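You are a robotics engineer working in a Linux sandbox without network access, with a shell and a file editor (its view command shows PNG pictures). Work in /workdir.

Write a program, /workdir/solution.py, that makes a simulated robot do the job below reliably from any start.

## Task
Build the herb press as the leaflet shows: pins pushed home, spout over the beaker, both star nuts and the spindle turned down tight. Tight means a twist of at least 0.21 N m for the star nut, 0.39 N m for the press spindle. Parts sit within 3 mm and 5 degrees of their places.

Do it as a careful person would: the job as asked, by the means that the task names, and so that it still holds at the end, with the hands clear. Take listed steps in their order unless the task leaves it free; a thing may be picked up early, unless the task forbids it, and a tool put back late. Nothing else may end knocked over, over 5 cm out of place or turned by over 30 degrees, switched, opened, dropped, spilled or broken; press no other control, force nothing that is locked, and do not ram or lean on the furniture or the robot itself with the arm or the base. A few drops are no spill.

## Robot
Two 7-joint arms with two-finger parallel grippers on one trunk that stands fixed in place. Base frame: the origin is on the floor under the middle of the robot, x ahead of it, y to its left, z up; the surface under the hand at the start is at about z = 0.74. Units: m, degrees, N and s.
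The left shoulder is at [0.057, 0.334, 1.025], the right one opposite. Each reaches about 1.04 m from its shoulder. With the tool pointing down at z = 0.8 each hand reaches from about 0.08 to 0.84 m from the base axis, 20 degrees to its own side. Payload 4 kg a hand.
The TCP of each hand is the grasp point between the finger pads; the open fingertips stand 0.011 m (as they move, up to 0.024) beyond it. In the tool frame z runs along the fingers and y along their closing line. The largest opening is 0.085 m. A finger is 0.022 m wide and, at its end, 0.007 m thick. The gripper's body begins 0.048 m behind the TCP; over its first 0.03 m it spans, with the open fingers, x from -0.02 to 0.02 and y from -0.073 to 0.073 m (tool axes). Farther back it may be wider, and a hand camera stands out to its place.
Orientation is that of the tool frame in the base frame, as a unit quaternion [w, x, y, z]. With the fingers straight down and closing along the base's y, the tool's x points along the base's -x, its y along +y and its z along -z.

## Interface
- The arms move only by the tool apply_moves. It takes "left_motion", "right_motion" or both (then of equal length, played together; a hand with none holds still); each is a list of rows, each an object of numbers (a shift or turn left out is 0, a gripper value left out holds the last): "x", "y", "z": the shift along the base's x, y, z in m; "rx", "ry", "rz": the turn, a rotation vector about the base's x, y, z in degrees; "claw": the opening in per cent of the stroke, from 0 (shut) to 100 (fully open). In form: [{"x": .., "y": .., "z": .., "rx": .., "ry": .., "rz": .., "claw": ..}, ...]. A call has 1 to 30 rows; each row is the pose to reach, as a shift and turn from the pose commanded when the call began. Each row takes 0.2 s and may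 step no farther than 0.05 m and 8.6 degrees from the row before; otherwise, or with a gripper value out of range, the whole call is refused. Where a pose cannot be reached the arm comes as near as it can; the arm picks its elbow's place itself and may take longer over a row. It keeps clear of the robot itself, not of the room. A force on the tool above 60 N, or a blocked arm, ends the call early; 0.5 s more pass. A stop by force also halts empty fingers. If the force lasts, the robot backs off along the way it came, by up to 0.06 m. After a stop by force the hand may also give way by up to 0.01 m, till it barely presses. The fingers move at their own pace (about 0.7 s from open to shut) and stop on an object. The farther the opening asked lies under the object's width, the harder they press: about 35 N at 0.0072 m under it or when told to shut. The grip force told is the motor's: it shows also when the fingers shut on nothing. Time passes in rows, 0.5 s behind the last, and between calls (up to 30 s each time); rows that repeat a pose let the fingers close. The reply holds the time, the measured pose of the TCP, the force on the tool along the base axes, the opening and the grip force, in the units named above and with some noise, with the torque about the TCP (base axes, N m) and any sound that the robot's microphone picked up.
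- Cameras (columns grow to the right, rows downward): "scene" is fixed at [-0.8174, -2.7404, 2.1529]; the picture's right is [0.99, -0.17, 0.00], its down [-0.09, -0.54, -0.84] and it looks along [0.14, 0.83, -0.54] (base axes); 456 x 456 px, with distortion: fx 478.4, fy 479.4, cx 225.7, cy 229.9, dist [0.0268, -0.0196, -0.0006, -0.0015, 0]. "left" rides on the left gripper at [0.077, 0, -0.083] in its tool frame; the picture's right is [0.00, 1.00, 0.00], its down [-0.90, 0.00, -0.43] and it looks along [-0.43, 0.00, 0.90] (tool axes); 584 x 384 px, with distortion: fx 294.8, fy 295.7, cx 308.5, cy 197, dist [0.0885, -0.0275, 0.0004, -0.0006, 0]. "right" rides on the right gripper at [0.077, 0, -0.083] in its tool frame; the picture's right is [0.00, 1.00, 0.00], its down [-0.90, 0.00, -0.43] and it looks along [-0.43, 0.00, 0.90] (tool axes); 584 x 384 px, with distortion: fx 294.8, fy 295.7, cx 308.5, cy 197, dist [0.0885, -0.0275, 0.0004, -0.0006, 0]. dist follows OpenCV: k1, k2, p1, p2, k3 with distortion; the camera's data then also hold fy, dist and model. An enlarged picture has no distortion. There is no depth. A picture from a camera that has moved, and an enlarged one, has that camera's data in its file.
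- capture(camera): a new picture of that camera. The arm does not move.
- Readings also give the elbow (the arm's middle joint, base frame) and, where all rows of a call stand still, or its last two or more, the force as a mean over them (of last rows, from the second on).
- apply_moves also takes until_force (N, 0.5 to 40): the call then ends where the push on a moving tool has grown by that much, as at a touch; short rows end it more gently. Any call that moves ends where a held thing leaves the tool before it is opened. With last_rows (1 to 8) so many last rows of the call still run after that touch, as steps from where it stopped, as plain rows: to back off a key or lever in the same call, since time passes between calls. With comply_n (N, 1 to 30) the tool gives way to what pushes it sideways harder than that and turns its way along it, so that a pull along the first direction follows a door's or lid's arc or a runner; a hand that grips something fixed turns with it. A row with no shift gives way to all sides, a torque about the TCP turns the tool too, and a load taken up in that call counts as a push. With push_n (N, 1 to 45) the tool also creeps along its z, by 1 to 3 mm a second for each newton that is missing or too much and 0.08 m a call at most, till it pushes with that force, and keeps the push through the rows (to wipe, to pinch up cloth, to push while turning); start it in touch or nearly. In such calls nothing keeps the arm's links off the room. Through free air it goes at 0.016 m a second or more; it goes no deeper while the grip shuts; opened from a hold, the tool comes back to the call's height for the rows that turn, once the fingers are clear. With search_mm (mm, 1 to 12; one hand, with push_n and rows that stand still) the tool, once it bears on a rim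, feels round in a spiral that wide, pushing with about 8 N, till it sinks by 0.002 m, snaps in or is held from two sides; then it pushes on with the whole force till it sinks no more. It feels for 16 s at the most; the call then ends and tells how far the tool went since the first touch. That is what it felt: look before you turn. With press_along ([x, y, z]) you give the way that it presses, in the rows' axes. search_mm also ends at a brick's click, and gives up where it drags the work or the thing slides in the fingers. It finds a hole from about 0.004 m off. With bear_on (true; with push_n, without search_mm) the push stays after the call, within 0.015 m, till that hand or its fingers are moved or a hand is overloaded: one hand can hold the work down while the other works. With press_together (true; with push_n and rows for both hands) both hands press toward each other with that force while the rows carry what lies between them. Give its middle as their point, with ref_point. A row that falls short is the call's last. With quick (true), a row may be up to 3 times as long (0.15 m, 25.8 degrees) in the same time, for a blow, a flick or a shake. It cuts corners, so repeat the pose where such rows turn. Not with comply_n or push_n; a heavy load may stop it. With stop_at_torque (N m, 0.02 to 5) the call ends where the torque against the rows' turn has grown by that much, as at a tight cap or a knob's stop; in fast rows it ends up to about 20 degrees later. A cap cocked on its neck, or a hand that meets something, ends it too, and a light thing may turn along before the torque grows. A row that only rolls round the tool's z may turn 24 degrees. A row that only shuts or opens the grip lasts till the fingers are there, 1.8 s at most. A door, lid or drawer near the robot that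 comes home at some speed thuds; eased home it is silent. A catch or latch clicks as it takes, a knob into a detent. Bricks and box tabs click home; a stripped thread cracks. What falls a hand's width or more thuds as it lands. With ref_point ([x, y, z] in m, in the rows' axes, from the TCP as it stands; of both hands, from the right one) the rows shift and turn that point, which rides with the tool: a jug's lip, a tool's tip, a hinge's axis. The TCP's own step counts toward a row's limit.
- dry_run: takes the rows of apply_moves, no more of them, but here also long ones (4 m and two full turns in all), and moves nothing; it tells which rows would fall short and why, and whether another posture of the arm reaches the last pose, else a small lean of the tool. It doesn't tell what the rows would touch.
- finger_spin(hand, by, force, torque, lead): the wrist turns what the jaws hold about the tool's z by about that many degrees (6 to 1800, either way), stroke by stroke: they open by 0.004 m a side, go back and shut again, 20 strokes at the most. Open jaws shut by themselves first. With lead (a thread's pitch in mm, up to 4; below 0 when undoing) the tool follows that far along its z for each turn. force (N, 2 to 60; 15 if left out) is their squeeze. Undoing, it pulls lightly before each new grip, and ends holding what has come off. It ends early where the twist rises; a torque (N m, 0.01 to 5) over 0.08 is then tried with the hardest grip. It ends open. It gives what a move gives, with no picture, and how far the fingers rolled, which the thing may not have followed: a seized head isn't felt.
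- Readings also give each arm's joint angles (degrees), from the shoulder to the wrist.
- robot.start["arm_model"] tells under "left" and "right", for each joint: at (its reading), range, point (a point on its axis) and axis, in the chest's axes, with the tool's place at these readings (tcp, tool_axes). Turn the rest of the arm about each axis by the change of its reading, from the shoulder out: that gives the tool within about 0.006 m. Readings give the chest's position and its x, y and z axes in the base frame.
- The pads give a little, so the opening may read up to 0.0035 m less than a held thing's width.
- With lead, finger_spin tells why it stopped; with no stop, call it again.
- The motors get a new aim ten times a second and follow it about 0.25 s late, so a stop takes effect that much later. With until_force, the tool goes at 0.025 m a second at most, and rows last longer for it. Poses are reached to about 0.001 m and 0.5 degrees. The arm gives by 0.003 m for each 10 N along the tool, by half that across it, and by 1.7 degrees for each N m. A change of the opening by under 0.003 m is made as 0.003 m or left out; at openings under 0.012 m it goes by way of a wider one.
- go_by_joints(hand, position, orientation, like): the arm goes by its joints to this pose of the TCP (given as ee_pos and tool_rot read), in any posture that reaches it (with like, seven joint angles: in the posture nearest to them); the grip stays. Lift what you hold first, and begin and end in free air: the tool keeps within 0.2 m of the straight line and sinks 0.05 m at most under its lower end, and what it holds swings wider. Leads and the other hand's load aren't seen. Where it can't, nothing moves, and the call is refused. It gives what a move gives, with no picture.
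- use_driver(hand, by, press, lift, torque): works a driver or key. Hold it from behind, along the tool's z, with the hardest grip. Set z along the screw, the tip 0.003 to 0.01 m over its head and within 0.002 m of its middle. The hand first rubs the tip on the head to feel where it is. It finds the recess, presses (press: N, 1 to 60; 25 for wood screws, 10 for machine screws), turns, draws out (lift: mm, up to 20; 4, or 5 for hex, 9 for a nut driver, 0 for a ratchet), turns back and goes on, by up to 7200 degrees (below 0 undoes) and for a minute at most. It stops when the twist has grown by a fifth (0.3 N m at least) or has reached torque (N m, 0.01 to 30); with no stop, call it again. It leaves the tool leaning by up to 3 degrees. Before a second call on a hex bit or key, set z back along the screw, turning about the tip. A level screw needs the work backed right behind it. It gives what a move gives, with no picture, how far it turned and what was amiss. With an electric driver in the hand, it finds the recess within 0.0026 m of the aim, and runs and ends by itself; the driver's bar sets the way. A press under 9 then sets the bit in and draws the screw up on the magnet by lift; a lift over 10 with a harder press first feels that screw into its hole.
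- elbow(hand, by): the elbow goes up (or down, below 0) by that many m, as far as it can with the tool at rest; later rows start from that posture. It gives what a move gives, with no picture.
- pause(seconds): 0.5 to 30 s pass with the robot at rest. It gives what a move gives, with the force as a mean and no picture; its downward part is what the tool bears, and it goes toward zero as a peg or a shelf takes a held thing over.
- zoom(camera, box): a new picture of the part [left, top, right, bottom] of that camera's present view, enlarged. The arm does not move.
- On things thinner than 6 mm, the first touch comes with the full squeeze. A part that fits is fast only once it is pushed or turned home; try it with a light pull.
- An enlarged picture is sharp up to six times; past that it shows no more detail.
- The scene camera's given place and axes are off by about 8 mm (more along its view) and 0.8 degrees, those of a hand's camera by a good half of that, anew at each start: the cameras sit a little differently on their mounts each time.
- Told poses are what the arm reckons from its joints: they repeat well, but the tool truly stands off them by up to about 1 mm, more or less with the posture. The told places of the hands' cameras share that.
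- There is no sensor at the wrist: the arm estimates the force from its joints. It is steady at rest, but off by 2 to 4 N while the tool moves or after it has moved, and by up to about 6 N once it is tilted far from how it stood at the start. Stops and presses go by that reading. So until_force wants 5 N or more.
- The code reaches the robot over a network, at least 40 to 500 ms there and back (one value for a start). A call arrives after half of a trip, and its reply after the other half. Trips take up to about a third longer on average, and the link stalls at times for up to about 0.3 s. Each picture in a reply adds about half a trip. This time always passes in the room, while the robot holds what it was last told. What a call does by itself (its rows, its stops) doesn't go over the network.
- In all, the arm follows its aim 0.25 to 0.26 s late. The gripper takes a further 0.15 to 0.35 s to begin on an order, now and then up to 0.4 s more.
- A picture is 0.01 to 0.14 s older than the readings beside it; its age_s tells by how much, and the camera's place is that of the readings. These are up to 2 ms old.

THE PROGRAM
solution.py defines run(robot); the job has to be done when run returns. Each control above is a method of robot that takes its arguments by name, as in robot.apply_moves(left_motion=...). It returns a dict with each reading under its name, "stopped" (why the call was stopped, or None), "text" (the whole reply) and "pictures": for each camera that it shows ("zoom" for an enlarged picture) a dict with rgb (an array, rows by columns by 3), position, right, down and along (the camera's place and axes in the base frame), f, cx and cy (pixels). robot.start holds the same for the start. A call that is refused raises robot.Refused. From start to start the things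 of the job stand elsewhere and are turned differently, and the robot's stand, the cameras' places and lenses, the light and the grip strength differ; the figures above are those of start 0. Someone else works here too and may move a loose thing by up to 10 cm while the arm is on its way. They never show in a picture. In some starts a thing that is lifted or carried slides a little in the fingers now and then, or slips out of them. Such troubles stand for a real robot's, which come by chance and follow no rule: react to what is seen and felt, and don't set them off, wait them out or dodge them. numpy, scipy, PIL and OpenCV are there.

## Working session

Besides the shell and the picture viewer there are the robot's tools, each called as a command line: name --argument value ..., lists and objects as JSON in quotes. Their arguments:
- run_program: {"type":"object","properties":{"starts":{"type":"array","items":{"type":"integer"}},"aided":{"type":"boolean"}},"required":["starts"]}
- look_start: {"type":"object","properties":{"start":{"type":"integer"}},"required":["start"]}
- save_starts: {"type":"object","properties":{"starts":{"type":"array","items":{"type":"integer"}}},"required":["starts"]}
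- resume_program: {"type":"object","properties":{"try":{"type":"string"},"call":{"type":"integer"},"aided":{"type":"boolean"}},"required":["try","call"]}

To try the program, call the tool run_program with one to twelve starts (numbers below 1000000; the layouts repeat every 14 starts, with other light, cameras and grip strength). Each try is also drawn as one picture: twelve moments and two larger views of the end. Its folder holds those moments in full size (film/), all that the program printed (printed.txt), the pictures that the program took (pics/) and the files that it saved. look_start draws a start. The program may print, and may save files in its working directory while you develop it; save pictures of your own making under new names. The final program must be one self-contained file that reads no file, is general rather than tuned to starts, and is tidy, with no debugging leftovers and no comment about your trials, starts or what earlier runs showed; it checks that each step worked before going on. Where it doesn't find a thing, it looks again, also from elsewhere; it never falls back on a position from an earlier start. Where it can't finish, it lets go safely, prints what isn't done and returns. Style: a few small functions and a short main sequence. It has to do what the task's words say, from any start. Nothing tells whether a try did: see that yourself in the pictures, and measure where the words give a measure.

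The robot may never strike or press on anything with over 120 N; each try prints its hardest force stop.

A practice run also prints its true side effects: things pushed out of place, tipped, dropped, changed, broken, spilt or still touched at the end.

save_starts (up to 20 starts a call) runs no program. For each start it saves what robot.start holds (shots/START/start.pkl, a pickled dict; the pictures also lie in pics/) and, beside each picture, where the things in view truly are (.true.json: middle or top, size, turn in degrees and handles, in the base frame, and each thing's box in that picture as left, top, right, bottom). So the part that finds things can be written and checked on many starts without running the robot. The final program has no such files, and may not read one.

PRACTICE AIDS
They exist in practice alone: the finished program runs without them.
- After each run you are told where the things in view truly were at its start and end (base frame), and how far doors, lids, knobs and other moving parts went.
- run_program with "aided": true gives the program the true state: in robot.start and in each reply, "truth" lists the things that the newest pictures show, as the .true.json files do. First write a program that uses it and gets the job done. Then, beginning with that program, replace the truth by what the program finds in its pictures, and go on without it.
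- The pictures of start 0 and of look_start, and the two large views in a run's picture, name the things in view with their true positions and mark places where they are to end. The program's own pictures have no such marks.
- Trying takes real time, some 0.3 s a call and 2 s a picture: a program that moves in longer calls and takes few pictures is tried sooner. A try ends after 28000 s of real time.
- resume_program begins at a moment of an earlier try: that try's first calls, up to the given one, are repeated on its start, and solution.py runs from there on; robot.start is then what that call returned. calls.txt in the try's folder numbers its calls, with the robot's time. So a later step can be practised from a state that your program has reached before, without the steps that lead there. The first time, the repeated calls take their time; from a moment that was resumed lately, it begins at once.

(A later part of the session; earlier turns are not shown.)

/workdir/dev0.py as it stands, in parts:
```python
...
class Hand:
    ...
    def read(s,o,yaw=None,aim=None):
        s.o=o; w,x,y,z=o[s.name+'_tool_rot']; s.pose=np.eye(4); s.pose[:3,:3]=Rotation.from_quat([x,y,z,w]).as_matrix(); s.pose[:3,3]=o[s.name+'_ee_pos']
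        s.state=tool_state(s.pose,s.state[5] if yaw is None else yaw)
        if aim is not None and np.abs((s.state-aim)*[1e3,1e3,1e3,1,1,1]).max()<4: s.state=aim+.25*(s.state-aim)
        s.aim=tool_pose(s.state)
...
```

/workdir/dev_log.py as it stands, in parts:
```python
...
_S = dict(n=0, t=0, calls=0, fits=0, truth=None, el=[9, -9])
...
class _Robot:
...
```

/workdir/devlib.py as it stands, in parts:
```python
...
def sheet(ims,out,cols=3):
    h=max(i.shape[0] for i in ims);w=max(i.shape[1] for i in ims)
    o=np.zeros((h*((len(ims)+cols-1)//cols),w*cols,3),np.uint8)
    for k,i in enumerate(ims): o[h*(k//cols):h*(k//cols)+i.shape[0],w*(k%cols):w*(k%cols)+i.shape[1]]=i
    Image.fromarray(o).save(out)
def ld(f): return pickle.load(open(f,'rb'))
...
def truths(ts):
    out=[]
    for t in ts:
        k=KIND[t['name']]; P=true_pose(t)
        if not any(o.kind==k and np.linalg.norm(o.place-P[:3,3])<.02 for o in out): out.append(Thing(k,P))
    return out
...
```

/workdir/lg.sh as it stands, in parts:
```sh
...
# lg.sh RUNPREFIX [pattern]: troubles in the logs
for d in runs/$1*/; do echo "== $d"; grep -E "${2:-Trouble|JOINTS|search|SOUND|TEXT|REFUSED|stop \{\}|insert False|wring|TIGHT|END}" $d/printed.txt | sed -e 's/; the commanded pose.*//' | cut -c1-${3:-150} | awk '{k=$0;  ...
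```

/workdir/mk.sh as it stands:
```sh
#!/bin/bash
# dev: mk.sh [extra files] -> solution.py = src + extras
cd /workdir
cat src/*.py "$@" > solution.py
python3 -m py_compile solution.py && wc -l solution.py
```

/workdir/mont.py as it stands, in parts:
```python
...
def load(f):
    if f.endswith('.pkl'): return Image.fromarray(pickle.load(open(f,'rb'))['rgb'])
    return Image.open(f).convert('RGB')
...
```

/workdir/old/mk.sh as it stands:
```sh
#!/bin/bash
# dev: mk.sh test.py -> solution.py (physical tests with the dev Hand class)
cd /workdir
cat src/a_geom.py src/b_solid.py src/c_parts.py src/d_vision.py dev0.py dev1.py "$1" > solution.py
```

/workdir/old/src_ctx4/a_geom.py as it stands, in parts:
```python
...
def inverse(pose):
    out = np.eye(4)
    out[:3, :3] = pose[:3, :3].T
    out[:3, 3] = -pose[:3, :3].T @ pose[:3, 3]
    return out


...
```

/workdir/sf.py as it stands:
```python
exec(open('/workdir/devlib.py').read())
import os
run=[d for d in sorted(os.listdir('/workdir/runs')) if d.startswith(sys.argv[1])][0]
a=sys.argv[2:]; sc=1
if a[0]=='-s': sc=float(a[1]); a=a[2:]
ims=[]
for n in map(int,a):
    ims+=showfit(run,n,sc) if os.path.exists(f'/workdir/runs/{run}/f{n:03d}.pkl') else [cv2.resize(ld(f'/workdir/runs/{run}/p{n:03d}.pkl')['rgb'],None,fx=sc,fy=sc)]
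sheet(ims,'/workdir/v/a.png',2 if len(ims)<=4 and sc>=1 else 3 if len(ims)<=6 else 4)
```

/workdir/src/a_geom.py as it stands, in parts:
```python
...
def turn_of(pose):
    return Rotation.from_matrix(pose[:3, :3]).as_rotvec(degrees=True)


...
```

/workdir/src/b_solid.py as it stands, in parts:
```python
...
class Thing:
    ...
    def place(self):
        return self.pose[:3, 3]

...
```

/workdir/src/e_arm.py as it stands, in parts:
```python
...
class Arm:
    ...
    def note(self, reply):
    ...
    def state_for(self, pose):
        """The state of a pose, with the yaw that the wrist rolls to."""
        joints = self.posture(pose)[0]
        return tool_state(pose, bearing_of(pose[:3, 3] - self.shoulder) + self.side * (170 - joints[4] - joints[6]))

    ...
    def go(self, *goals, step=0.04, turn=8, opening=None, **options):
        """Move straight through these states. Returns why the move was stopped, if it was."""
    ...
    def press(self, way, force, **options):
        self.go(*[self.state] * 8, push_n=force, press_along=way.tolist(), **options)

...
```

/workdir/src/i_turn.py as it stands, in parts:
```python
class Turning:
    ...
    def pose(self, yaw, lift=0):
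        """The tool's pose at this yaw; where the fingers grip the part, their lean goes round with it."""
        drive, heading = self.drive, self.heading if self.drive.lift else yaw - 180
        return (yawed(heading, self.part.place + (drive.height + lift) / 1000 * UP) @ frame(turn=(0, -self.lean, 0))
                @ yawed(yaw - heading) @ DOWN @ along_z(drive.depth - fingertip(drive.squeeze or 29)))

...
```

```bash
cd /workdir && grep -E "found|PLAN spindle|Trouble|END" runs/024_start3/printed.txt | cut -c1-330; grep -E "found" runs/024_start0/printed.txt runs/024_start1/printed.txt runs/024_start5/printed.txt | cut -c1-330; python3 - <<'EOF'
exec(open('/tmp/p1.py').read().split("if __name__")[0])
for s in range(14):
    ts=[t for f in glob.glob(f'/workdir/shots/{s}/pics/*.true.json') for t in json.load(open(f))['things']]
    T=truths(ts)
    print(s,' '.join('%s(%d,%d)'%(t.kind[:4],*(t.place[:2]*1000)) for t in sorted(T,key=lambda t:t.kind)))
EOF
```

```text
[c56 t95 p15] found 27s base(697,-50) leaflet(332,301) rest(753,257) cradle(582,-426) pan(752,-260) basket(744,-458) crossbar(494,121) upright(763,286) upright(780,338) spindle(762,11) plate(596,-240) pin(588,-398) pin(575,-452) beaker(521,-137) nut(496,-47) nut(540,267)
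Trouble: the pan has slipped out of the fingers.
[c291 t488 p71] found 17s base(697,-49) leaflet(333,301) rest(753,258) cradle(583,-424) basket(745,-458) crossbar(494,121) spindle(763,11) plate(596,-240) nut(496,-46) nut(540,267) pan(700,-276)
Trouble: no hand can take the spindle as it lies.
[c896 t1712 p143] found 2s base(697,-49) leaflet(334,301) rest(753,257) cradle(582,-424) spindle(762,11)
Trouble: no hand can take the spindle as it lies.
[c928 t1790 p151] found 2s base(697,-49) leaflet(334,301) rest(753,258) cradle(582,-423) spindle(762,11)
Trouble: no hand can take the spindle as it lies.
[c960 t1861 p159] found 2s base(697,-49) leaflet(333,301) rest(753,258) cradle(582,-424) spindle(762,11)
Trouble: no hand can take the spindle as it lies.
[c992 t1934 p167] found 2s base(697,-50) leaflet(333,301) rest(753,257) cradle(582,-424) spindle(762,10)
Trouble: no hand can take the spindle as it lies.
[c1024 t2011 p175] found 2s base(697,-49) leaflet(333,301) rest(753,258) cradle(583,-424) spindle(763,11)
[c1024 t2011 p175] END elbows [0.0259, 0.6289] cpu 463
runs/024_start0/printed.txt:[c57 t115 p15] found 26s base(597,99) leaflet(850,12) rest(666,424) cradle(462,-305) pan(607,-121) basket(610,-251) crossbar(373,134) upright(661,454) upright(653,508) spindle(540,406) plate(436,-143) pin(471,-278) pin(453,-330) beaker(414,-12) nut(598,265) nut(772,264)
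runs/024_start0/printed.txt:[c849 t1795 p136] found 2s base(596,100) leaflet(849,12) rest(665,425) cradle(462,-305) spindle(541,406)
runs/024_start0/printed.txt:[c885 t1868 p144] found 2s base(597,100) leaflet(850,11) rest(666,424) cradle(463,-305) spindle(541,406)
runs/024_start0/printed.txt:[c921 t1944 p152] found 2s base(597,100) leaflet(849,11) rest(665,425) cradle(462,-305) spindle(540,406)
runs/024_start0/printed.txt:[c957 t2019 p160] found 2s base(596,100) leaflet(849,12) rest(666,424) cradle(462,-305) spindle(541,406)
runs/024_start0/printed.txt:[c993 t2094 p168] found 2s base(597,100) leaflet(849,11) rest(666,425) cradle(462,-305) spindle(541,406)
runs/024_start1/printed.txt:[c57 t93 p15] found 26s base(597,99) leaflet(863,56) rest(696,412) cradle(417,-289) pan(616,-128) basket(754,-270) crossbar(404,361) upright(693,442) upright(687,497) spindle(497,514) plate(629,-338) pin(412,-260) pin(420,-316) beaker(429,-119) nut(629,252) nut(415,146)
runs/024_start1/printed.txt:[c282 t478 p69] found 3s base(597,99) leaflet(863,56) rest(695,412) cradle(416,-289) pan(615,-128) basket(754,-270) crossbar(404,361) spindle(498,516) plate(629,-339) pin(421,-316) beaker(429,-119) nut(628,252) nut(414,146)
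runs/024_start1/printed.txt:[c393 t652 p96] found 3s base(597,99) leaflet(863,55) rest(695,412) cradle(417,-288) pan(615,-128) basket(754,-269) crossbar(403,361) spindle(498,516) plate(629,-338) pin(421,-316) beaker(428,-118) nut(628,252) nut(414,146)
runs/024_start1/printed.txt:[c1223 t2209 p201] found 1s base(597,99) leaflet(863,56) rest(695,412) cradle(417,-289)
runs/024_start1/printed.txt:[c1278 t2300 p211] found 1s base(597,99) leaflet(864,55) rest(696,412) cradle(417,-289)
runs/024_start1/printed.txt:[c1328 t2385 p221] found 1s base(597,99) leaflet(863,56) rest(695,412) cradle(417,-289)
runs/024_start1/printed.txt:[c1379 t2468 p231] found 1s base(597,99) leaflet(863,56) rest(695,412) cradle(417,-289)
runs/024_start1/printed.txt:[c1429 t2554 p241] found 1s base(597,99) leaflet(863,56) rest(695,412) cradle(417,-289)
runs/024_start5/printed.txt:[c57 t105 p15] found 26s base(597,-49) leaflet(899,-71) rest(678,239) cradle(505,-329) pan(651,-306) basket(749,-478) crossbar(508,200) upright(689,266) upright(709,317) spindle(652,318) plate(390,-300) pin(498,-301) pin(511,-356) beaker(389,-149) nut(414,-68) nut(409,258)
runs/024_start5/printed.txt:[c367 t670 p94] found 3s base(597,-48) leaflet(899,-70) rest(678,239) cradle(505,-329) crossbar(508,200) spindle(651,318) nut(414,-68) nut(410,258) plate(392,-366)
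runs/024_start5/printed.txt:[c908 t1761 p146] found 2s base(597,-49) leaflet(899,-71) rest(678,238) cradle(505,-329) spindle(651,317)
0 base(597,100) bask(611,-250) beak(415,-12) crad(464,-305) cros(374,134) nut(599,266) nut(773,265) pan(607,-121) pin(472,-278) pin(454,-331) plat(438,-144) rest(666,425) spin(544,405) upri(653,509) upri(662,455)
1 base(598,100) bask(754,-270) beak(430,-119) crad(418,-289) cros(405,361) nut(630,253) nut(416,147) pan(617,-128) pin(414,-259) pin(421,-315) plat(630,-339) rest(696,413) spin(496,514) upri(688,497)
2 base(647,100) bask(752,-199) beak(768,-9) crad(573,-310) cros(489,246) nut(425,317) nut(535,366) pan(583,-96) pin(556,-286) pin(587,-332) plat(461,138) spin(735,337) upri(638,492)
3 base(698,-50) bask(745,-457) beak(521,-138) crad(583,-425) cros(495,121) nut(497,-47) nut(540,267) pan(752,-259) pin(589,-396) pin(576,-450) plat(597,-240) rest(754,258) spin(759,11) upri(780,339) upri(763,287)
4 base(547,50) bask(666,-309) beak(316,-327) crad(433,-357) cros(427,380) leaf(850,20) nut(377,146) nut(774,303) pan(598,-146) pin(450,-334) pin(415,-378) plat(556,-382) rest(602,351) spin(302,1) upri(603,436) upri(602,381)
5 base(598,-50) bask(749,-478) beak(390,-150) crad(506,-330) cros(509,199) nut(411,257) nut(414,-69) pan(651,-307) pin(499,-302) pin(511,-356) plat(391,-301) rest(680,238) spin(654,318) upri(710,317) upri(691,266)
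6 base(648,-50) bask(702,-563) beak(478,-209) crad(471,-397) cros(442,83) nut(564,255) pan(667,-303) pin(467,-368) pin(474,-424) plat(440,-112) rest(660,224) spin(423,318) upri(649,308) upri(656,254)
7 base(647,50) bask(540,-181) beak(436,-136) crad(623,-365) cros(461,193) nut(581,222) nut(579,364) pan(690,-219) pin(621,-336) pin(625,-392) plat(415,-3) spin(754,460) upri(714,380) upri(715,325)
8 base(598,-50) bask(631,-558) beak(481,-521) crad(428,-378) cros(400,290) nut(404,145) nut(419,-5) pan(576,-355) pin(429,-348) pin(426,-404) plat(434,-239) rest(600,267) spin(678,116) upri(605,352) upri(601,297)
9 base(548,0) bask(510,-463) beak(670,-93) crad(391,-276) cros(342,171) leaf(839,-8) nut(419,237) nut(360,37) pan(635,-242) pin(394,-247) plat(360,-109) rest(605,288) spin(449,354) upri(606,373) upri(605,318)
10 base(698,0) bask(664,-408) beak(646,-310) crad(537,-370) cros(512,33) nut(501,250) nut(561,187) pan(787,-190) pin(524,-343) pin(548,-394) plat(640,-200) rest(742,310) spin(841,348) upri(755,394) upri(746,340)
11 base(598,-50) bask(594,-512) beak(433,-279) crad(421,-422) cros(477,290) nut(503,157) nut(400,-8) pan(613,-254) pin(421,-393) pin(420,-449) plat(767,-346) rest(618,206) spin(832,271) upri(617,291) upri(618,236)
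12 base(597,50) bask(515,-473) beak(423,-395) crad(460,-229) cros(475,307) leaf(898,80) nut(702,-15) nut(736,470) pan(710,-210) pin(469,-200) pin(450,-253) plat(573,-280) rest(620,377) spin(782,271) upri(629,462) upri(623,407)
13 base(698,50) bask(720,-361) beak(483,-287) crad(568,-300) cros(830,307) nut(472,295) nut(629,348) pan(717,-216) pin(566,-270) pin(568,-326) plat(483,20) rest(738,330) spin(501,466) upri(738,415) upri(738,360)
```

```bash
cd /workdir && python3 - <<'EOF'
exec(open('/workdir/devlib.py').read())
P=[ld(f'runs/024_start3/p{k:03d}.pkl')['rgb'] for k in (1,2,5,6)]
sheet(P,'v/a.png',2)
EOF
```

```text
(no output)
```

View /workdir/v/a.png

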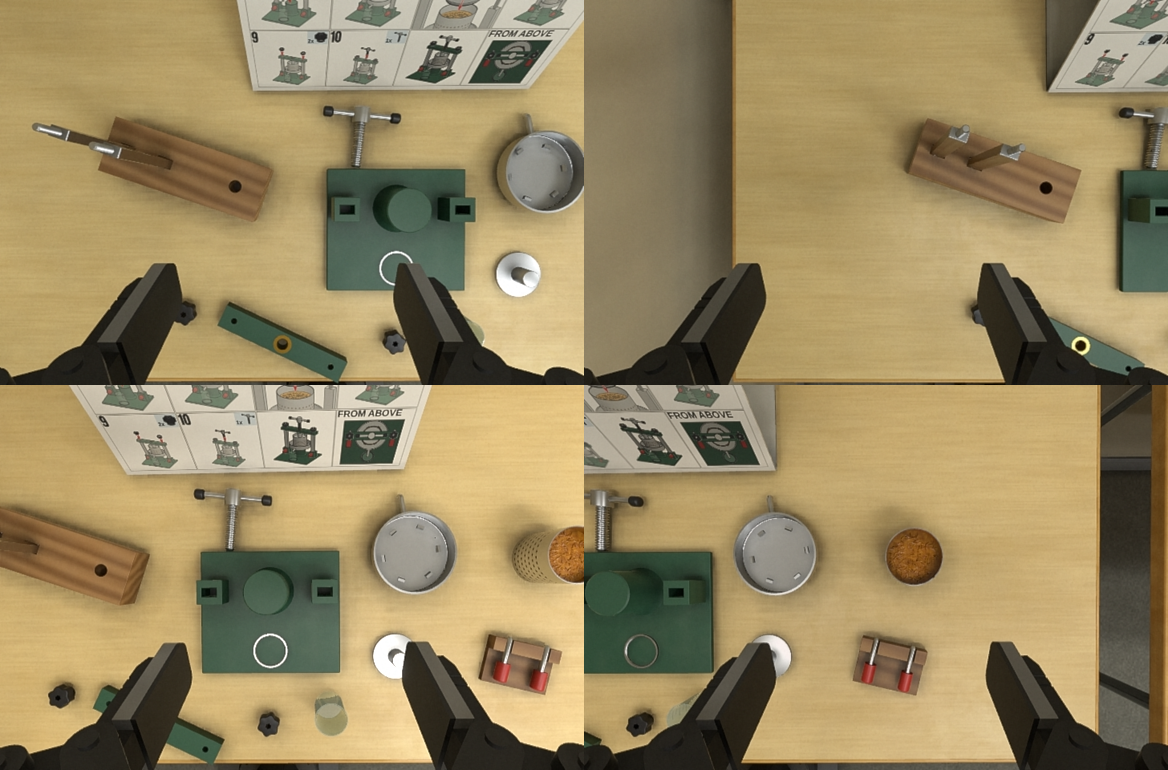

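```bash
cd /workdir && for s in 0 1 3 5; do echo == $s; awk '/PLAN pin/{f=1} /PLAN beaker/{f=0} f' runs/024_start$s/printed.txt | grep -v "confirm\|observe\|found" | cut -c1-230 | head -42; done
```

```text
== 0
[c142 t291 p37] PLAN pin right w 18 [ 471.2  -278.42] [ -5. -14. -19.] [ -0. -15.  -0.] cost 8.4 cpu 3.3
[c176 t368 p44]  insert True [-0.3  0.7  0.5  0.2  0.8  0.2] F [-14.7  -5.    1.9]
[c183 t378 p46] SEATED pin [-0.8  0.6 -0.1 -0.2  1.7  0.2] cpu 5
[c183 t378 p46] PLAN pin right w 18 [ 453.17 -330.98] [   0.    0. -199.] [  30.   -0. -180.] cost 6.9 cpu 1.2
[c213 t438 p53]  insert True [-0.6  0.4  0.1  0.1  0.5  0. ] F [-15.1  -3.9   4.1]
[c220 t448 p55] SEATED pin [ -0.2   0.1   0.1  -0.1   0.  -29.8] cpu 3
== 1
[c133 t252 p33] PLAN pin right w 18 [ 412.96 -260.76] [  2. -15.   7.] [  0. -15.  -0.] cost 10.8 cpu 3.0
[c167 t316 p40]  insert True [-0.4  0.9 -0.   0.2  0.8  0.1] F [-13.9  -5.3   2.5]
[c174 t323 p42] SEATED pin [-0.9  0.5  0.2 -0.2  2.   0.2] cpu 5
[c174 t323 p42] PLAN pin right w 18 [ 420.57 -316.33] [  -0.    0. -174.] [  30.   -0. -180.] cost 7.2 cpu 0.9
[c203 t368 p49] stop {'push_n': 8, 'search_mm': 3} stopped in row 8 (right hand): it sank and bears again, or is held from two sides; the commanded pose is now the measured one
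[c203 t368 p49]  insert False [ 0.3 -0.8 29.   0.3  1.2 -0.1] F [-1.2 -1.2 -1.2]
[c216 t384 p53] stop {'push_n': 8, 'search_mm': 3} stopped in row 8 (right hand): it sank and bears again, or is held from two sides; the commanded pose is now the measured one
[c216 t384 p53]  insert False [ 0.5  0.2 28.2  0.1  1.8  0.3] F [-0.8 -0.8 -1.1]
[c229 t399 p57] stop {'push_n': 8, 'search_mm': 3} stopped in row 8 (right hand): it sank and bears again, or is held from two sides; the commanded pose is now the measured one
[c229 t399 p57]  insert False [ 0.2 -0.1 28.8 -0.2  1.2  0.5] F [-0.5 -1.1 -1.7]
[c242 t415 p61] stop {'push_n': 8, 'search_mm': 3} stopped in row 8 (right hand): it sank and bears again, or is held from two sides; the commanded pose is now the measured one
[c242 t415 p61]  insert False [ 0.1  0.3 27.7 -0.1  1.1  0.8] F [-1.7 -0.7  0.1]
[c243 t416 p61] FAILED in mount : the pin does not go into its seat 
Trouble: the pin does not go into its seat.
[c282 t478 p69] PLAN pin right w 18 [ 421.2  -316.32] [  -0.   -0. -175.] [  30.   -0. -180.] cost 7.1 cpu 0.8
[c314 t530 p76] stop {'push_n': 8, 'search_mm': 3} stopped in row 8 (right hand): it sank and bears again, or is held from two sides; the commanded pose is now the measured one
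[c314 t530 p76]  insert False [ 0.   0.1 28.3 -0.2  1.1  1.1] F [-1.7 -0.7 -0.6]
[c327 t550 p80] stop {'push_n': 8, 'search_mm': 3} stopped in row 8 (right hand): it sank and bears again, or is held from two sides; the commanded pose is now the measured one
[c327 t550 p80]  insert False [-0.1 -0.6 19.3  0.2  1.9  0.3] F [-0.4  0.6 -0.4]
[c340 t567 p84] stop {'push_n': 8, 'search_mm': 3} stopped in row 8 (right hand): it sank and bears again, or is held from two sides; the commanded pose is now the measured one
[c340 t567 p84]  insert False [ 0.7  0.  24.8 -0.1  2.1  1.4] F [ 0.8  1.  -1.5]
[c353 t585 p88] stop {'push_n': 8, 'search_mm': 3} stopped in row 8 (right hand): it sank and bears again, or is held from two sides; the commanded pose is now the measured one
[c353 t585 p88]  insert False [-0.6 -0.6 22.   0.6  0.4  0. ] F [-0.3  0.4 -0.8]
[c354 t587 p88] FAILED in mount : the pin does not go into its seat 
Trouble: the pin does not go into its seat.
[c393 t652 p96] PLAN pin right w 18 [ 421.16 -316.1 ] [   0.   -0. -174.] [  30.    0. -180.] cost 7.2 cpu 0.9
[c425 t706 p103] stop {'push_n': 8, 'search_mm': 3} stopped in row 8 (right hand): it sank and bears again, or is held from two sides; the commanded pose is now the measured one
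[c425 t706 p103]  insert False [ 1.4  0.8 26.6 -0.8  2.9  1.5] F [-0.1 -0.2 -0.1]
[c438 t734 p107] search ["right joints allow a turn about the tool's z of: [200.0, -150.0]", 'the right tool went since the first touch: [0.0295, -0.0001, 0.0009]']
[c439 t736 p107]  insert True [ 0.4 -0.3 -0.7  0.1  1.5  0.7] F [-14.3  -1.3  -0.2]
[c446 t745 p109] SEATED pin [ -0.6  -0.4   0.2  -0.2  -0.2 -29.1] cpu 4
== 3
[c130 t226 p33] PLAN pin right w 18 [ 588.91 -398.01] [ -5. -19. -14.] [  0. -20.  -0.] cost 7.3 cpu 3.9
[c163 t289 p40] stop {'push_n': 8, 'search_mm': 3} stopped in row 8 (right hand): it sank and bears again, or is held from two sides; the commanded pose is now the measured one
[c164 t291 p40]  insert True [-2.1  0.9  0.2 -0.9  4.2  1.2] F [-15.1  -5.    1.2]
[c171 t299 p42] SEATED pin [-1.3  0.6 -0.2 -2.3  3.   1.3] cpu 6
[c171 t299 p42] PLAN pin right w 18 [ 575.89 -452.82] [   0.    0. -194.] [  30.   -0. -180.] cost 6.1 cpu 1.6
[c201 t348 p49]  insert True [-0.9 -0.2  0.5  0.1  1.   0.2] F [-14.8  -2.5   4.4]
[c208 t356 p51] SEATED pin [ -0.8  -0.3   0.1  -0.    0.2 -29.8] cpu 4
== 5
[c131 t252 p33] PLAN pin right w 18 [ 511.33 -356.04] [   2.  -10. -168.] [ -15.  -10. -179.] cost 7.1 cpu 3.7
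[c163 t327 p40] search ["right joints allow a turn about the tool's z of: [160.0, -250.0]", 'the right tool went since the first touch: [0.0291, 0.0001, 0.0008]']
[c164 t330 p40]  insert True [ 0.1 -0.2 -0.8  0.8  0.9  1.4] F [-14.6   0.3  -2.9]
[c171 t339 p42] SEATED pin [ 0.  -0.3  0.5  1.3  1.3 16.9] cpu 6
[c171 t339 p42] PLAN pin right w 18 [ 498.83 -301.26] [  -0.    0. -167.] [  30.   -0. -180.] cost 6.2 cpu 1.4
[c199 t384 p49] stop {'push_n': 8, 'search_mm': 3} stopped in row 8 (right hand): it sank and bears again, or is held from two sides; the commanded pose is now the measured one
[c200 t387 p49]  insert True [ 0.2  0.2  1.  -0.   2.6  0.4] F [-7.9  0.1  1.9]
[c207 t396 p51] SEATED pin [  0.5   0.3   0.8   0.6   2.1 -29.2] cpu 3
```

```bash
cd /workdir && sed -n 196,205p runs/024_start1/calls.txt; awk '/PLAN pin/{n++} n==2' runs/024_start1/printed.txt | head -12 | cut -c1-200; python3 sf.py 024_start1 48 2>&1 | tail -3
cat > t/31.py <<'EOF'


class Bare(Arm):
    def __init__(self, robot, name, side):
        self.robot, self.name, self.side, self.load = robot, name, side, None
        self.shoulder, self.middle = np.array([0.06, 0.33 * side, 1.025]), 0.0
        self.note(robot.start); self.state = self.state_for(self.pose); self.zero = self.pose
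    def rep(self, tag):
        print('%-12s t%.1f' % (tag, _S['t']), ((self.pose[:3, 3] - self.zero[:3, 3]) * 1000).round(1), turn_of(self.pose @ inverse(self.zero)).round(1), 'F', self.force, 'M', self.moment, 'w%.1f' % self.opening)


def run(robot):
    R = Bare(_Robot(robot), 'right', -1); R.rep('start'); print(R.pose[:3, 3], R.state)
    way = np.array([1., 0, 0])
    for f in (10, 13, 16, 16):
        R.press(way, f); R.rep('press %d' % f)
EOF
./mk.sh dev_log.py t/31.py
```

```text
196 358.7 s apply_moves
197 359.8 s pause
198 359.9 s zoom
199 361.0 s pause
200 361.1 s zoom
201 362.4 s apply_moves
202 364.6 s apply_moves
203 368.4 s apply_moves
204 370.0 s apply_moves
205 371.1 s pause
[c174 t323 p42] PLAN pin right w 18 [ 420.57 -316.33] [  -0.    0. -174.] [  30.   -0. -180.] cost 7.2 cpu 0.9
[c180 t337 p43]  confirm 0.85 [ 0.   0.7 -0.2  0.2 -0.   0. ] w37.5
[c183 t341 p44]  confirm 0.86 [ 0.  -0.1  0.3  0.2  0.   0. ] w37.5
[c187 t346 p45]  confirm 0.78 [ 0.  -0.1 -0.3 -0.5  0.  -0. ] w17.5
[c195 t356 p47]  observe 0.88 base 0.84 [-0.8 -0.3  0.5  0.4 -0.1  0. ] base [597.63 100.68] -0.04
[c200 t361 p49]  observe 0.89 base 0.84 [ 0.4  0.1 -0.3  0.1 -0.   0.1] base [597.66 100.84] 0.03
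[c203 t368 p49] stop {'push_n': 8, 'search_mm': 3} stopped in row 8 (right hand): it sank and bears again, or is held from two sides; the commanded pose is now the measured one
[c203 t368 p49]  insert False [ 0.3 -0.8 29.   0.3  1.2 -0.1] F [-1.2 -1.2 -1.2]
[c208 t372 p51]  observe 0.88 base 0.85 [ 1.   0.2 -0.5  0.  -0.   0. ] base [597.79  99.75] -0.08
[c213 t376 p53]  observe 0.87 base 0.85 [ 0.1  0.2 -0.1 -0.  -0.1 -0. ] base [598.05  99.42] -0.03
[c216 t384 p53] stop {'push_n': 8, 'search_mm': 3} stopped in row 8 (right hand): it sank and bears again, or is held from two sides; the commanded pose is now the measured one
[c216 t384 p53]  insert False [ 0.5  0.2 28.2  0.1  1.8  0.3] F [-0.8 -0.8 -1.1]
1210 solution.py
```

resume_program --try "024_start1" --call 202

```text
start 1: the program ran to its end; ended at 373 s after 4 calls; force stops 0; side effects: press pin1 is still touched; picture: runs/026_start1/film.png
truly, at the start (base frame, m): steel upright middle [0.688, 0.497, 0.838], turned -85.0 degrees; locking pin middle [0.42, -0.259, 0.757], turned -83.0 degrees; locking pin middle [0.427, -0.315, 0.757], turned -83.0 degrees; small beaker middle [0.43, -0.119, 0.765], turned 168.0 degrees; juice pan middle [0.617, -0.112, 0.756], turned 180.0 degrees; perforated basket middle [0.754, -0.27, 0.775], turned -20.0 degrees; pressure plate middle [0.63, -0.339, 0.756], turned -98.0 degrees; press crossbar middle [0.405, 0.361, 0.748], turned -89.0 degrees; star nut middle [0.63, 0.253, 0.75], turned -46.0 degrees; star nut middle [0.416, 0.147, 0.75], turned 163.0 degrees; press spindle middle [0.533, 0.49, 0.751], turned 56.0 degrees; herb press base middle [0.566, 0.1, 0.774], turned -90.0 degrees; pin cradle middle [0.418, -0.289, 0.749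], turned -83.0 degrees; drilled rest middle [0.696, 0.413, 0.76], turned -85.0 degrees
truly, at the end (base frame, m): steel upright middle [0.598, 0.02, 0.841], turned -90.0 degrees; locking pin middle [0.587, 0.18, 0.774], turned -90.0 degrees; steel upright middle [0.598, 0.18, 0.841], turned 90.0 degrees; locking pin middle [0.587, 0.021, 0.774], turned -90.0 degrees; small beaker middle [0.43, -0.119, 0.765], turned 168.0 degrees; juice pan middle [0.617, -0.112, 0.756], turned 180.0 degrees; perforated basket middle [0.754, -0.27, 0.775], turned -20.0 degrees; pressure plate middle [0.63, -0.339, 0.756], turned -98.0 degrees; press crossbar middle [0.405, 0.361, 0.748], turned -89.0 degrees; star nut middle [0.63, 0.253, 0.75], turned -46.0 degrees; star nut middle [0.416, 0.147, 0.75], turned 163.0 degrees; press spindle middle [0.533, 0.491, 0.751], turned 56.0 degrees; herb press base middle [0.566, 0.1, 0.774], turned -90.0 degrees; leaflet middle [0.864, 0.056, 0.873], turned -83.0 degrees; pin cradle middle [0.418, -0.289, 0.749], turned -83.0 degrees; drilled rest middle [0.696, 0.413, 0.76], turned -85.0 degrees
start        t0.0 [0. 0. 0.] [ 0.  0. -0.] F [ 0.2 -1.9 -1.3] M [ 0.24 -0.11  0.11] w17.5
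[0.53 0.01 0.79] [   0.53    0.01    0.79   30.27    0.73 -179.88]
press 10     t366.7 [ 5.6 -0.3  0.4] [0.  0.4 0.2] F [-7.7 -3.6  1.5] M [ 0.07 -0.04  0.08] w17.5
press 13     t368.9 [16.9 -0.4  0.4] [0.  0.4 0.3] F [-7.9 -3.5  0.9] M [ 0.16 -0.04  0.18] w17.5
press 16     t371.1 [33.8 -0.3 -0.1] [0.  0.5 0.4] F [-7.6 -2.4  1.9] M [-0.08  0.05  0.13] w17.5
press 16     t373.3 [34.6  0.  -0.1] [-0.2  1.1  0.9] F [-16.3  -4.6   2.6] M [-0.11  0.3   0.28] w17.5
```

View /workdir/v/a.png

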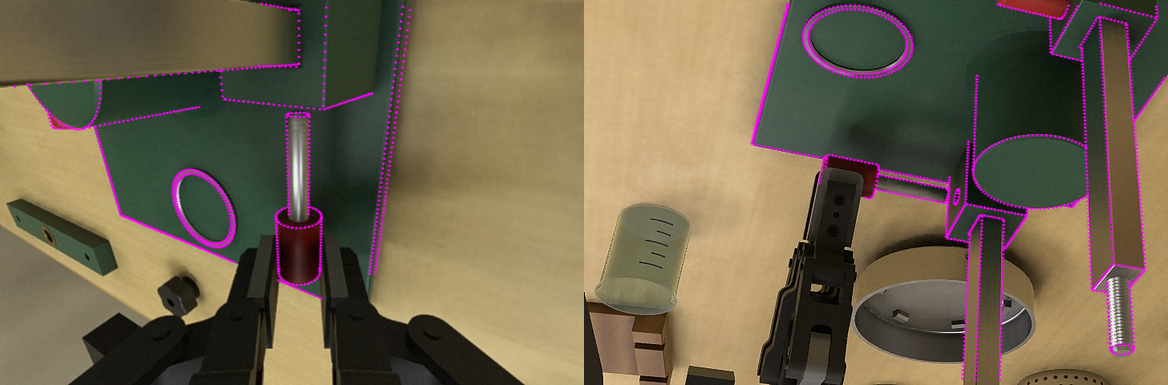

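```bash
cd /workdir && awk '/PLAN spindle/{f=1} f' runs/024_start1/printed.txt | grep -v "confirm\|found" | sed -e 's/; the commanded pose.*//' | cut -c1-190 | head -60; grep -E "TIGHT|wring" runs/024_start[035]/printed.txt | cut -c1-120
```

```text
[c1037 t1836 p180] PLAN spindle left w 16 [498.39 516.09] [ 18.  26. 145.] [ 14. -53. 195.] cost 13.7 cpu 0.4
[c1057 t1868 p185]  observe 0.52 base 0.01 [ 1.  -0.1  1.9 -0.7 -1.2 -0.7] base [596.96  99.69] -0.08
[c1062 t1872 p187]  observe 0.56 base 0.00 [ 0.2 -0.1  1.  -0.1  0.1 -0.1] base [597.48  99.64] -0.09
[c1064 t1877 p187]  insert True [-0.2  0.1  1.3 -0.   0.2  0.5] F [ 0.  -2.5 -0.5]
[c1071 t1884 p189]  observe 0.61 base 0.94 [ 0.6 -0.   0.6  0.  -0.  -4.7] base [596.88  99.8 ] -0.18
[c1071 t1884 p189] SEATED spindle [   1.1    0.3    1.8    0.3   -0.  -169.1] cpu 4
[c1079 t1896 p191]  observe 0.70 base 0.97 [-0.5 -0.1  1.9 -0.3  0.2 -1.7] base [598.15  99.85] -0.09
[c1178 t2145 p191] stop {'stop_at_torque': 0.5} stopped in row 9 (left hand): the torque grew by the amount asked
[c1183 t2152 p191]  wring True yaw 46 M -0.10 w 52.5
[c1183 t2152 p191] TIGHT spindle left lean 6 over floor 1.8
[c1191 t2159 p193]  observe 0.69 base 0.97 [-0.6 -0.   2.3  0.1  0.1  0.4] base [597.48  99.98] -0.06
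Trouble: the spindle is not turned down tight.
[c1234 t2232 p203]  observe 0.70 base 0.97 [ 0.5  0.2  0.4  0.  -0.1  0.1] base [598.1  100.48] -0.04
[c1237 t2238 p203] stop {'stop_at_torque': 0.5} stopped in row 7 (left hand): the torque grew by the amount asked
[c1242 t2245 p203]  wring True yaw 38 M 1.27 w 52.0
[c1242 t2245 p203] TIGHT spindle left lean 6 over floor 3.7
[c1243 t2246 p203] stop {} stopped in row 3 (left hand): the held thing left the tool
Trouble: the left arm was stopped: stopped in row 3 (left hand): the held thing left the tool
[c1289 t2323 p213]  observe 0.70 base 0.97 [ 0.3  0.4  0.3  0.3  0.5 -3.8] base [598.15 100.32] -0.03
[c1292 t2329 p213] stop {'stop_at_torque': 0.5} stopped in row 6 (left hand): the torque grew by the amount asked
[c1293 t2330 p213] stop {} stopped in row 3 (left hand): the held thing left the tool
[c1293 t2330 p213] FAILED in wring : the left arm was stopped: stopped in row 3 (left hand): the held thing left the tool
[c1293 t2330 p213] FAILED in stroke : the left arm was stopped: stopped in row 3 (left hand): the held thing left the tool
Trouble: the left arm was stopped: stopped in row 3 (left hand): the held thing left the tool
[c1339 t2408 p223]  observe 0.68 base 0.97 [-0.1 -0.5  0.8 -0.1  0.6 -3.2] base [597.62  99.81] -0.07
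[c1342 t2414 p223] stop {'stop_at_torque': 0.5} stopped in row 6 (left hand): the torque grew by the amount asked
[c1344 t2417 p223] stop {} stopped in row 3 (left hand): the held thing left the tool
[c1344 t2417 p223] FAILED in wring : the left arm was stopped: stopped in row 3 (left hand): the held thing left the tool
[c1344 t2417 p223] FAILED in stroke : the left arm was stopped: stopped in row 3 (left hand): the held thing left the tool
Trouble: the left arm was stopped: stopped in row 3 (left hand): the held thing left the tool
[c1390 t2491 p233]  observe 0.70 base 0.97 [ 0.4  0.1  0.5  0.4  0.5 -3.5] base [597.95  99.99] -0.43
[c1393 t2497 p233] stop {'stop_at_torque': 0.5} stopped in row 6 (left hand): the torque grew by the amount asked
[c1394 t2498 p233] stop {} stopped in row 3 (left hand): the held thing left the tool
[c1394 t2498 p233] FAILED in wring : the left arm was stopped: stopped in row 3 (left hand): the held thing left the tool
[c1394 t2498 p233] FAILED in stroke : the left arm was stopped: stopped in row 3 (left hand): the held thing left the tool
Trouble: the left arm was stopped: stopped in row 3 (left hand): the held thing left the tool
[c1429 t2554 p241] Traceback (most recent call last):
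  File "solution.py", line 1178, in run
    try: _run(_Robot(robot))
         ~~~~^^^^^^^^^^^^^^^
  File "solution.py", line 1107, in run
    persist(job, tighten, step)
    ~~~~~~~^^^^^^^^^^^^^^^^^^^^
  File "solution.py", line 1098, in persist
    raise Failed(f"the {step.kind} is not fitted")
<run_path>.Failed: the spindle is not fitted

[c1429 t2554 p241] END elbows [-0.02, 0.62] cpu 156
runs/024_start0/printed.txt:[c600 t1252 p113]  wring True yaw 206 M 0.55 w 28.8
runs/024_start0/printed.txt:[c600 t1252 p113] TIGHT nut left lean 0 over floor 0.6
runs/024_start0/printed.txt:[c802 t1712 p126]  wring False yaw 160 M 0.59 w 28.8
runs/024_start0/printed.txt:[c806 t1720 p126]  wring True yaw 147 M 0.88 w 28.8
runs/024_start0/printed.txt:[c806 t1720 p126] TIGHT nut left lean 6 over floor 0.5
runs/024_start3/printed.txt:[c657 t1260 p118]  wring True yaw 189 M 0.55 w 28.8
runs/024_start3/printed.txt:[c657 t1260 p118] TIGHT nut left lean 18 over floor 1.0
runs/024_start3/printed.txt:[c853 t1622 p133]  wring True yaw -121 M 0.57 w 28.8
runs/024_start3/printed.txt:[c853 t1622 p133] TIGHT nut right lean 6 over floor 1.1
runs/024_start5/printed.txt:[c531 t972 p123]  wring False yaw 171 M 0.01 w 28.8
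runs/024_start5/printed.txt:[c645 t1235 p123]  wring True yaw 191 M 0.51 w 28.8
runs/024_start5/printed.txt:[c645 t1235 p123] TIGHT nut left lean 6 over floor 1.0
runs/024_start5/printed.txt:[c851 t1662 p136]  wring False yaw -144 M 0.31 w 28.5
runs/024_start5/printed.txt:[c856 t1670 p136]  wring True yaw -155 M 0.64 w 28.8
runs/024_start5/printed.txt:[c856 t1670 p136] TIGHT nut right lean 0 over floor 1.0
```

```bash
cd /workdir && python3 - <<'EOF'
s=open('t/31.py').read()
open('t/bare.py','w').write(s[:s.index('def run')])
EOF
cat > t/32.py <<'EOF'
def run(robot):
    L = Bare(_Robot(robot), 'left', 1); L.rep('start'); print(L.pose[:3, 3], L.state)
    for k in range(14):
        s = L.state + [0, 0, 0, 0, 0, -1.2]
        stop = L.go(s, s, s); L.rep('step ' + str(stop)[-70:-45])
        if L.moment[2] > 1.3: break
    stop = L.go(L.state + [0, 0, 0, 0, 0, 27]); L.rep('back ' + str(stop))
    for k in range(3):
        stop = L.go(L.state - [0, 0, 0, 0, 0, 45], turn=1.5, stop_at_torque=0.7); L.rep('again ' + str(stop)[:70])
        L.note(L.robot.pause(seconds=0.5)); L.rep('pause')
        stop = L.go(L.state + [0, 0, 0, 0, 0, 15]); L.rep('back ' + str(stop))
EOF
./mk.sh dev_log.py t/bare.py t/32.py
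```

```text
1216 solution.py
```

resume_program --try "024_start1" --call 1178

```text
start 1: the program ran to its end; ended at 2177 s after 22 calls; force stops 0; side effects: none; picture: runs/027_start1/film.png
truly, at the start (base frame, m): steel upright middle [0.688, 0.497, 0.838], turned -85.0 degrees; locking pin middle [0.42, -0.259, 0.757], turned -83.0 degrees; locking pin middle [0.427, -0.315, 0.757], turned -83.0 degrees; small beaker middle [0.43, -0.119, 0.765], turned 168.0 degrees; juice pan middle [0.617, -0.112, 0.756], turned 180.0 degrees; perforated basket middle [0.754, -0.27, 0.775], turned -20.0 degrees; pressure plate middle [0.63, -0.339, 0.756], turned -98.0 degrees; press crossbar middle [0.405, 0.361, 0.748], turned -89.0 degrees; star nut middle [0.63, 0.253, 0.75], turned -46.0 degrees; star nut middle [0.416, 0.147, 0.75], turned 163.0 degrees; press spindle middle [0.533, 0.49, 0.751], turned 56.0 degrees; herb press base middle [0.566, 0.1, 0.774], turned -90.0 degrees; pin cradle middle [0.418, -0.289, 0.749], turned -83.0 degrees; drilled rest middle [0.696, 0.413, 0.76], turned -85.0 degrees
truly, at the end (base frame, m): steel upright middle [0.598, 0.02, 0.841], turned -92.0 degrees; locking pin middle [0.587, 0.18, 0.774], turned -92.0 degrees; steel upright middle [0.598, 0.18, 0.841], turned 88.0 degrees; locking pin middle [0.587, 0.02, 0.774], turned -91.0 degrees; small beaker middle [0.508, 0.1, 0.776], turned 33.0 degrees; juice pan middle [0.582, 0.1, 0.816], turned -90.0 degrees; perforated basket middle [0.598, 0.1, 0.846], turned 27.0 degrees; pressure plate middle [0.599, 0.101, 0.882], turned -53.0 degrees; press crossbar middle [0.599, 0.101, 0.912], turned -90.0 degrees; star nut middle [0.598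, 0.02, 0.93], turned 37.0 degrees; star nut middle [0.598, 0.18, 0.93], turned -152.0 degrees; press spindle middle [0.599, 0.101, 0.943], turned 99.0 degrees; herb press base middle [0.566, 0.1, 0.774], turned -90.0 degrees; leaflet middle [0.864, 0.056, 0.873], turned -83.0 degrees; pin cradle middle [0.418, -0.289, 0.749], turned -83.0 degrees; drilled rest middle [0.696, 0.413, 0.76], turned -85.0 degrees
0.1 -0.1 -0.4] [ 0.8 -0.1 -7.1] F [-1.5 -1.   0. ] M [ 0.14 -0.02  0.55] w51.5
step         t2155.9 [-0.1  0.2  0.1] [ 0.9 -0.6 -9.6] F [ 1.6 -1.8  0.8] M [ 0.28  0.15 -0.02] w52.7
step         t2157.1 [-0.1  0.2  0.1] [  1.2  -0.7 -10.3] F [ 1.2 -2.1 -0.5] M [0.23 0.07 0.4 ] w51.2
step         t2158.3 [-0.1  0.2  0.1] [  1.2  -0.6 -11. ] F [ 1.1 -3.   1.2] M [0.34 0.14 0.65] w51.2
step         t2159.4 [0.  0.2 0.1] [  1.2  -0.5 -11.4] F [ 0.8 -3.3  1.4] M [0.34 0.17 1.11] w51.2
step         t2161.1 [ 0.1  0.3 -0.1] [  1.3  -0.4 -12.1] F [ 0.4 -2.7  1. ] M [0.19 0.18 1.42] w52.5
[c13 t2162 p-1] stop {} stopped in row 3 (left hand): the held thing left the tool; the commanded pose is now the measured one
back stopped in row 3 (left hand): the held thing left the tool; the commanded pose is now the measured one t2162.2 [ 0.3  0.8 -0.8] [-0.3  0.3  4. ] F [ 0.8 -2.6 -0.8] M [ 0.46 -0.02  0.07] w50.0
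[c14 t2165 p-1] stop {'stop_at_torque': 0.7} stopped in row 12 (left hand): the torque grew by the amount asked; the commanded pose is now the measured one
again stopped in row 12 (left hand): the torque grew by the amount asked; th t2165.2 [ 0.   0.7 -0.9] [  1.   -0.1 -10.4] F [ 1.2 -1.6 -1.7] M [0.28 0.12 0.33] w50.5
pause        t2166.2 [-0.1  0.7 -0.9] [  1.   -0.1 -10.4] F [ 1.2 -1.6 -1.8] M [0.32 0.13 0.34] w50.5
back None    t2167.2 [ 0.   1.1 -0.5] [-0.4  0.4  4.2] F [ 1.3 -2.4 -0.3] M [ 0.39  0.12 -0.03] w50.0
[c17 t2170 p-1] stop {'stop_at_torque': 0.7} stopped in row 12 (left hand): the torque grew by the amount asked; the commanded pose is now the measured one
again stopped in row 12 (left hand): the torque grew by the amount asked; th t2170.2 [-0.1  0.3 -0.9] [  1.   -0.4 -10.2] F [-0.4 -1.1 -0.5] M [ 0.1  -0.13  0.31] w50.5
pause        t2171.2 [-0.1  0.3 -0.9] [  1.   -0.4 -10.3] F [-0.3 -1.  -0.5] M [ 0.12 -0.12  0.32] w50.5
back None    t2172.2 [ 0.3  0.6 -1. ] [-0.3  0.3  4.3] F [ 0.2 -1.7  0.4] M [ 0.34 -0.06  0.02] w50.0
[c20 t2175 p-1] stop {'stop_at_torque': 0.7} stopped in row 12 (left hand): the torque grew by the amount asked; the commanded pose is now the measured one
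again stopped in row 12 (left hand): the torque grew by the amount asked; th t2175.3 [-0.1  0.3 -1.2] [  1.   -0.5 -10.5] F [-1.9 -1.7 -0.4] M [ 0.35 -0.34  0.41] w50.8
pause        t2176.4 [-0.1  0.3 -1.2] [  1.   -0.5 -10.5] F [-1.8 -1.4 -0.3] M [ 0.38 -0.33  0.41] w50.8
back None    t2177.3 [ 0.   0.5 -0.9] [-0.3 -0.1  4.1] F [ 0.1 -2.  -0.7] M [ 0.28 -0.15  0.06] w50.0
```

```bash
cd /workdir && cut -c1-170 runs/027_start1/printed.txt | head -16; git status 2>/dev/null | head -3; sed -n 1,70p src/e_arm.py
```

```text
start        t0.0 [0. 0. 0.] [-0. -0.  0.] F [-0.1 -2.4 -0.1] M [ 0.38 -0.12  0.05] w50.0
[0.6  0.1  0.98] [ 0.6   0.1   0.98 -2.33 -5.71 51.64]
step         t2146.9 [ 0.1  0.  -0.1] [ 0.   0.1 -1.1] F [ 0.3 -2.9 -0.7] M [ 0.44 -0.01  0.05] w50.0
step         t2148.1 [ 0.1 -0.1 -0.3] [ 0.4  0.1 -2. ] F [-0.8 -2.5 -2.1] M [ 0.23 -0.15  0.29] w50.8
step         t2149.3 [ 0.1 -0.1 -0.3] [ 0.4  0.1 -2.8] F [-0.3 -2.7 -1.9] M [0.26 0.02 0.6 ] w50.8
step         t2150.5 [ 0.  -0.1 -0.3] [ 0.5 -0.2 -3.9] F [-0.8 -2.4 -1.1] M [ 0.24 -0.01  0.65] w50.8
step         t2151.7 [ 0.1 -0.1 -0.3] [ 0.5 -0.2 -4.9] F [-0.6 -2.1 -0.1] M [0.24 0.03 0.59] w51.2
step         t2152.9 [ 0.1 -0.1 -0.4] [ 0.8 -0.1 -6.3] F [-1.4 -1.6  0.5] M [ 0.13 -0.05  0.52] w51.2
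step         t2154.1 [ 0.1 -0.1 -0.4] [ 0.8 -0.1 -7.1] F [-1.5 -1.   0. ] M [ 0.14 -0.02  0.55] w51.5
step         t2155.9 [-0.1  0.2  0.1] [ 0.9 -0.6 -9.6] F [ 1.6 -1.8  0.8] M [ 0.28  0.15 -0.02] w52.7
step         t2157.1 [-0.1  0.2  0.1] [  1.2  -0.7 -10.3] F [ 1.2 -2.1 -0.5] M [0.23 0.07 0.4 ] w51.2
step         t2158.3 [-0.1  0.2  0.1] [  1.2  -0.6 -11. ] F [ 1.1 -3.   1.2] M [0.34 0.14 0.65] w51.2
step         t2159.4 [0.  0.2 0.1] [  1.2  -0.5 -11.4] F [ 0.8 -3.3  1.4] M [0.34 0.17 1.11] w51.2
step         t2161.1 [ 0.1  0.3 -0.1] [  1.3  -0.4 -12.1] F [ 0.4 -2.7  1. ] M [0.19 0.18 1.42] w52.5
[c13 t2162 p-1] stop {} stopped in row 3 (left hand): the held thing left the tool; the commanded pose is now the measured one
back stopped in row 3 (left hand): the held thing left the tool; the commanded pose is now the measured one t2162.2 [ 0.3  0.8 -0.8] [-0.3  0.3  4. ] F [ 0.8 -2.6 -0.8] M


UPPER_ARM, FOREARM, HAND = 0.421, 0.3144, 0.3095


class Failed(Exception):
    """Something did not work; the message says what."""


def between(start, goal, step, turn=8):
    """States on the straight way to the goal, no more than a step and a turn apart."""
    way = goal - start
    count = max(1, np.linalg.norm(way[:3]) / step, (np.linalg.norm(way[3:5]) + abs(way[5])) / turn)
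    return list(np.linspace(start, goal, int(np.ceil(count)) + 1)[1:])


class Arm:
    """An arm with its hand and camera. Its state is the pose commanded, its pose the one measured."""

    def __init__(self, robot, name, side):
        self.robot, self.name, self.side = robot, name, side
        self.shoulder, self.middle = np.array([0.06, 0.33 * side, 1.025]), 0.0
        self.camera = camera = robot.start["pictures"][name]
        joints = robot.start[name + "_joint angles"]
        self.load = self.grasp = self.held = self.origin = None
        self.note(robot.start)
        self.state = tool_state(self.pose, side * (180 - joints[4] - joints[6]))
        lens = np.c_[camera["right"], camera["down"], camera["along"]]
        self.mount = inverse(self.pose) @ frame(camera["position"], turn_of(lens))

    def note(self, reply):
        w, x, y, z = reply[self.name + "_tool_rot"]
        self.pose = frame(reply[self.name + "_ee_pos"], Rotation.from_quat([x, y, z, w]).as_rotvec(degrees=True))
        self.opening = reply[self.name + "_gripper_width"] * 1000
        self.force, self.moment = np.array(reply[self.name + "_force"]), np.array(reply[self.name + "_moment"])
        self.hand = Thing("hand", self.pose, gripper(round(self.opening)))
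        if self.load:
            self.load.pose = self.pose @ inverse(self.grasp)

    def posture(self, poses):
        """For tool poses: the seven joint angles with the elbow up and a little out, and the place of the elbow."""
        reach = poses[..., :3, 3] - HAND * poses[..., :3, 2] - self.shoulder
        length, outward = np.linalg.norm(reach, axis=-1, keepdims=True), unit(np.cross(UP, reach))
        along = np.clip((length ** 2 + UPPER_ARM ** 2 - FOREARM ** 2) / (2 * length), -UPPER_ARM, UPPER_ARM)
        swing = np.radians(np.interp(length, (0.3, 0.5), (45, 25)))
        aside = np.cos(swing) * np.cross(unit(reach), outward) + np.sin(swing) * self.side * outward
        elbow = along * unit(reach) + np.sqrt(UPPER_ARM ** 2 - along ** 2) * aside
        links = unit(np.array([0 * reach + UP, elbow, reach - elbow, poses[..., :3, 2]]))
        hinges = np.array([0 * reach + [0, 1, 0], *unit(np.cross(links[:-1], links[1:])), -poses[..., :3, 1]])
        joints = np.zeros((7, *reach.shape[:-1]))
        joints[::2] = self.side * np.arctan2(dot(np.cross(hinges[:-1], hinges[1:]), links), dot(hinges[:-1], hinges[1:]))
        joints[1::2] = np.arccos(np.clip(dot(links[:-1], links[1:]), -1, 1))
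        joints[0] *= -1
        return np.degrees(joints), self.shoulder + elbow

    def strain(self, poses, slack=0):
        """How hard tool poses are for the arm; infinite where they are out of reach."""
        (_, _, _, fold, twist, bend, roll), elbow = self.posture(poses)
        across = self.side * (self.middle - poses[..., 1, 3] + 0.15 * poses[..., 1, 2])
        excess = np.array([(fold - 110) / 32, (70 - fold) / 47, (np.abs(twist) - 60) / 55, (40 - bend) / 22, (bend - 90) / 18,
                           (np.abs(roll) - 110) / 55, (across - 0.05) / 0.1, (np.abs(elbow[..., 1]) - 0.54) / 0.06])
        return np.where(excess.max(axis=0) < 1 + slack, 2 * (np.maximum(excess, 0) ** 2).sum(axis=0), np.inf)

    def state_for(self, pose):
        """The state of a pose, with the yaw that the wrist rolls to."""
        joints = self.posture(pose)[0]
        return tool_state(pose, bearing_of(pose[:3, 3] - self.shoulder) + self.side * (170 - joints[4] - joints[6]))

    def rows(self, states, **more):
        start = tool_pose(self.state)
```

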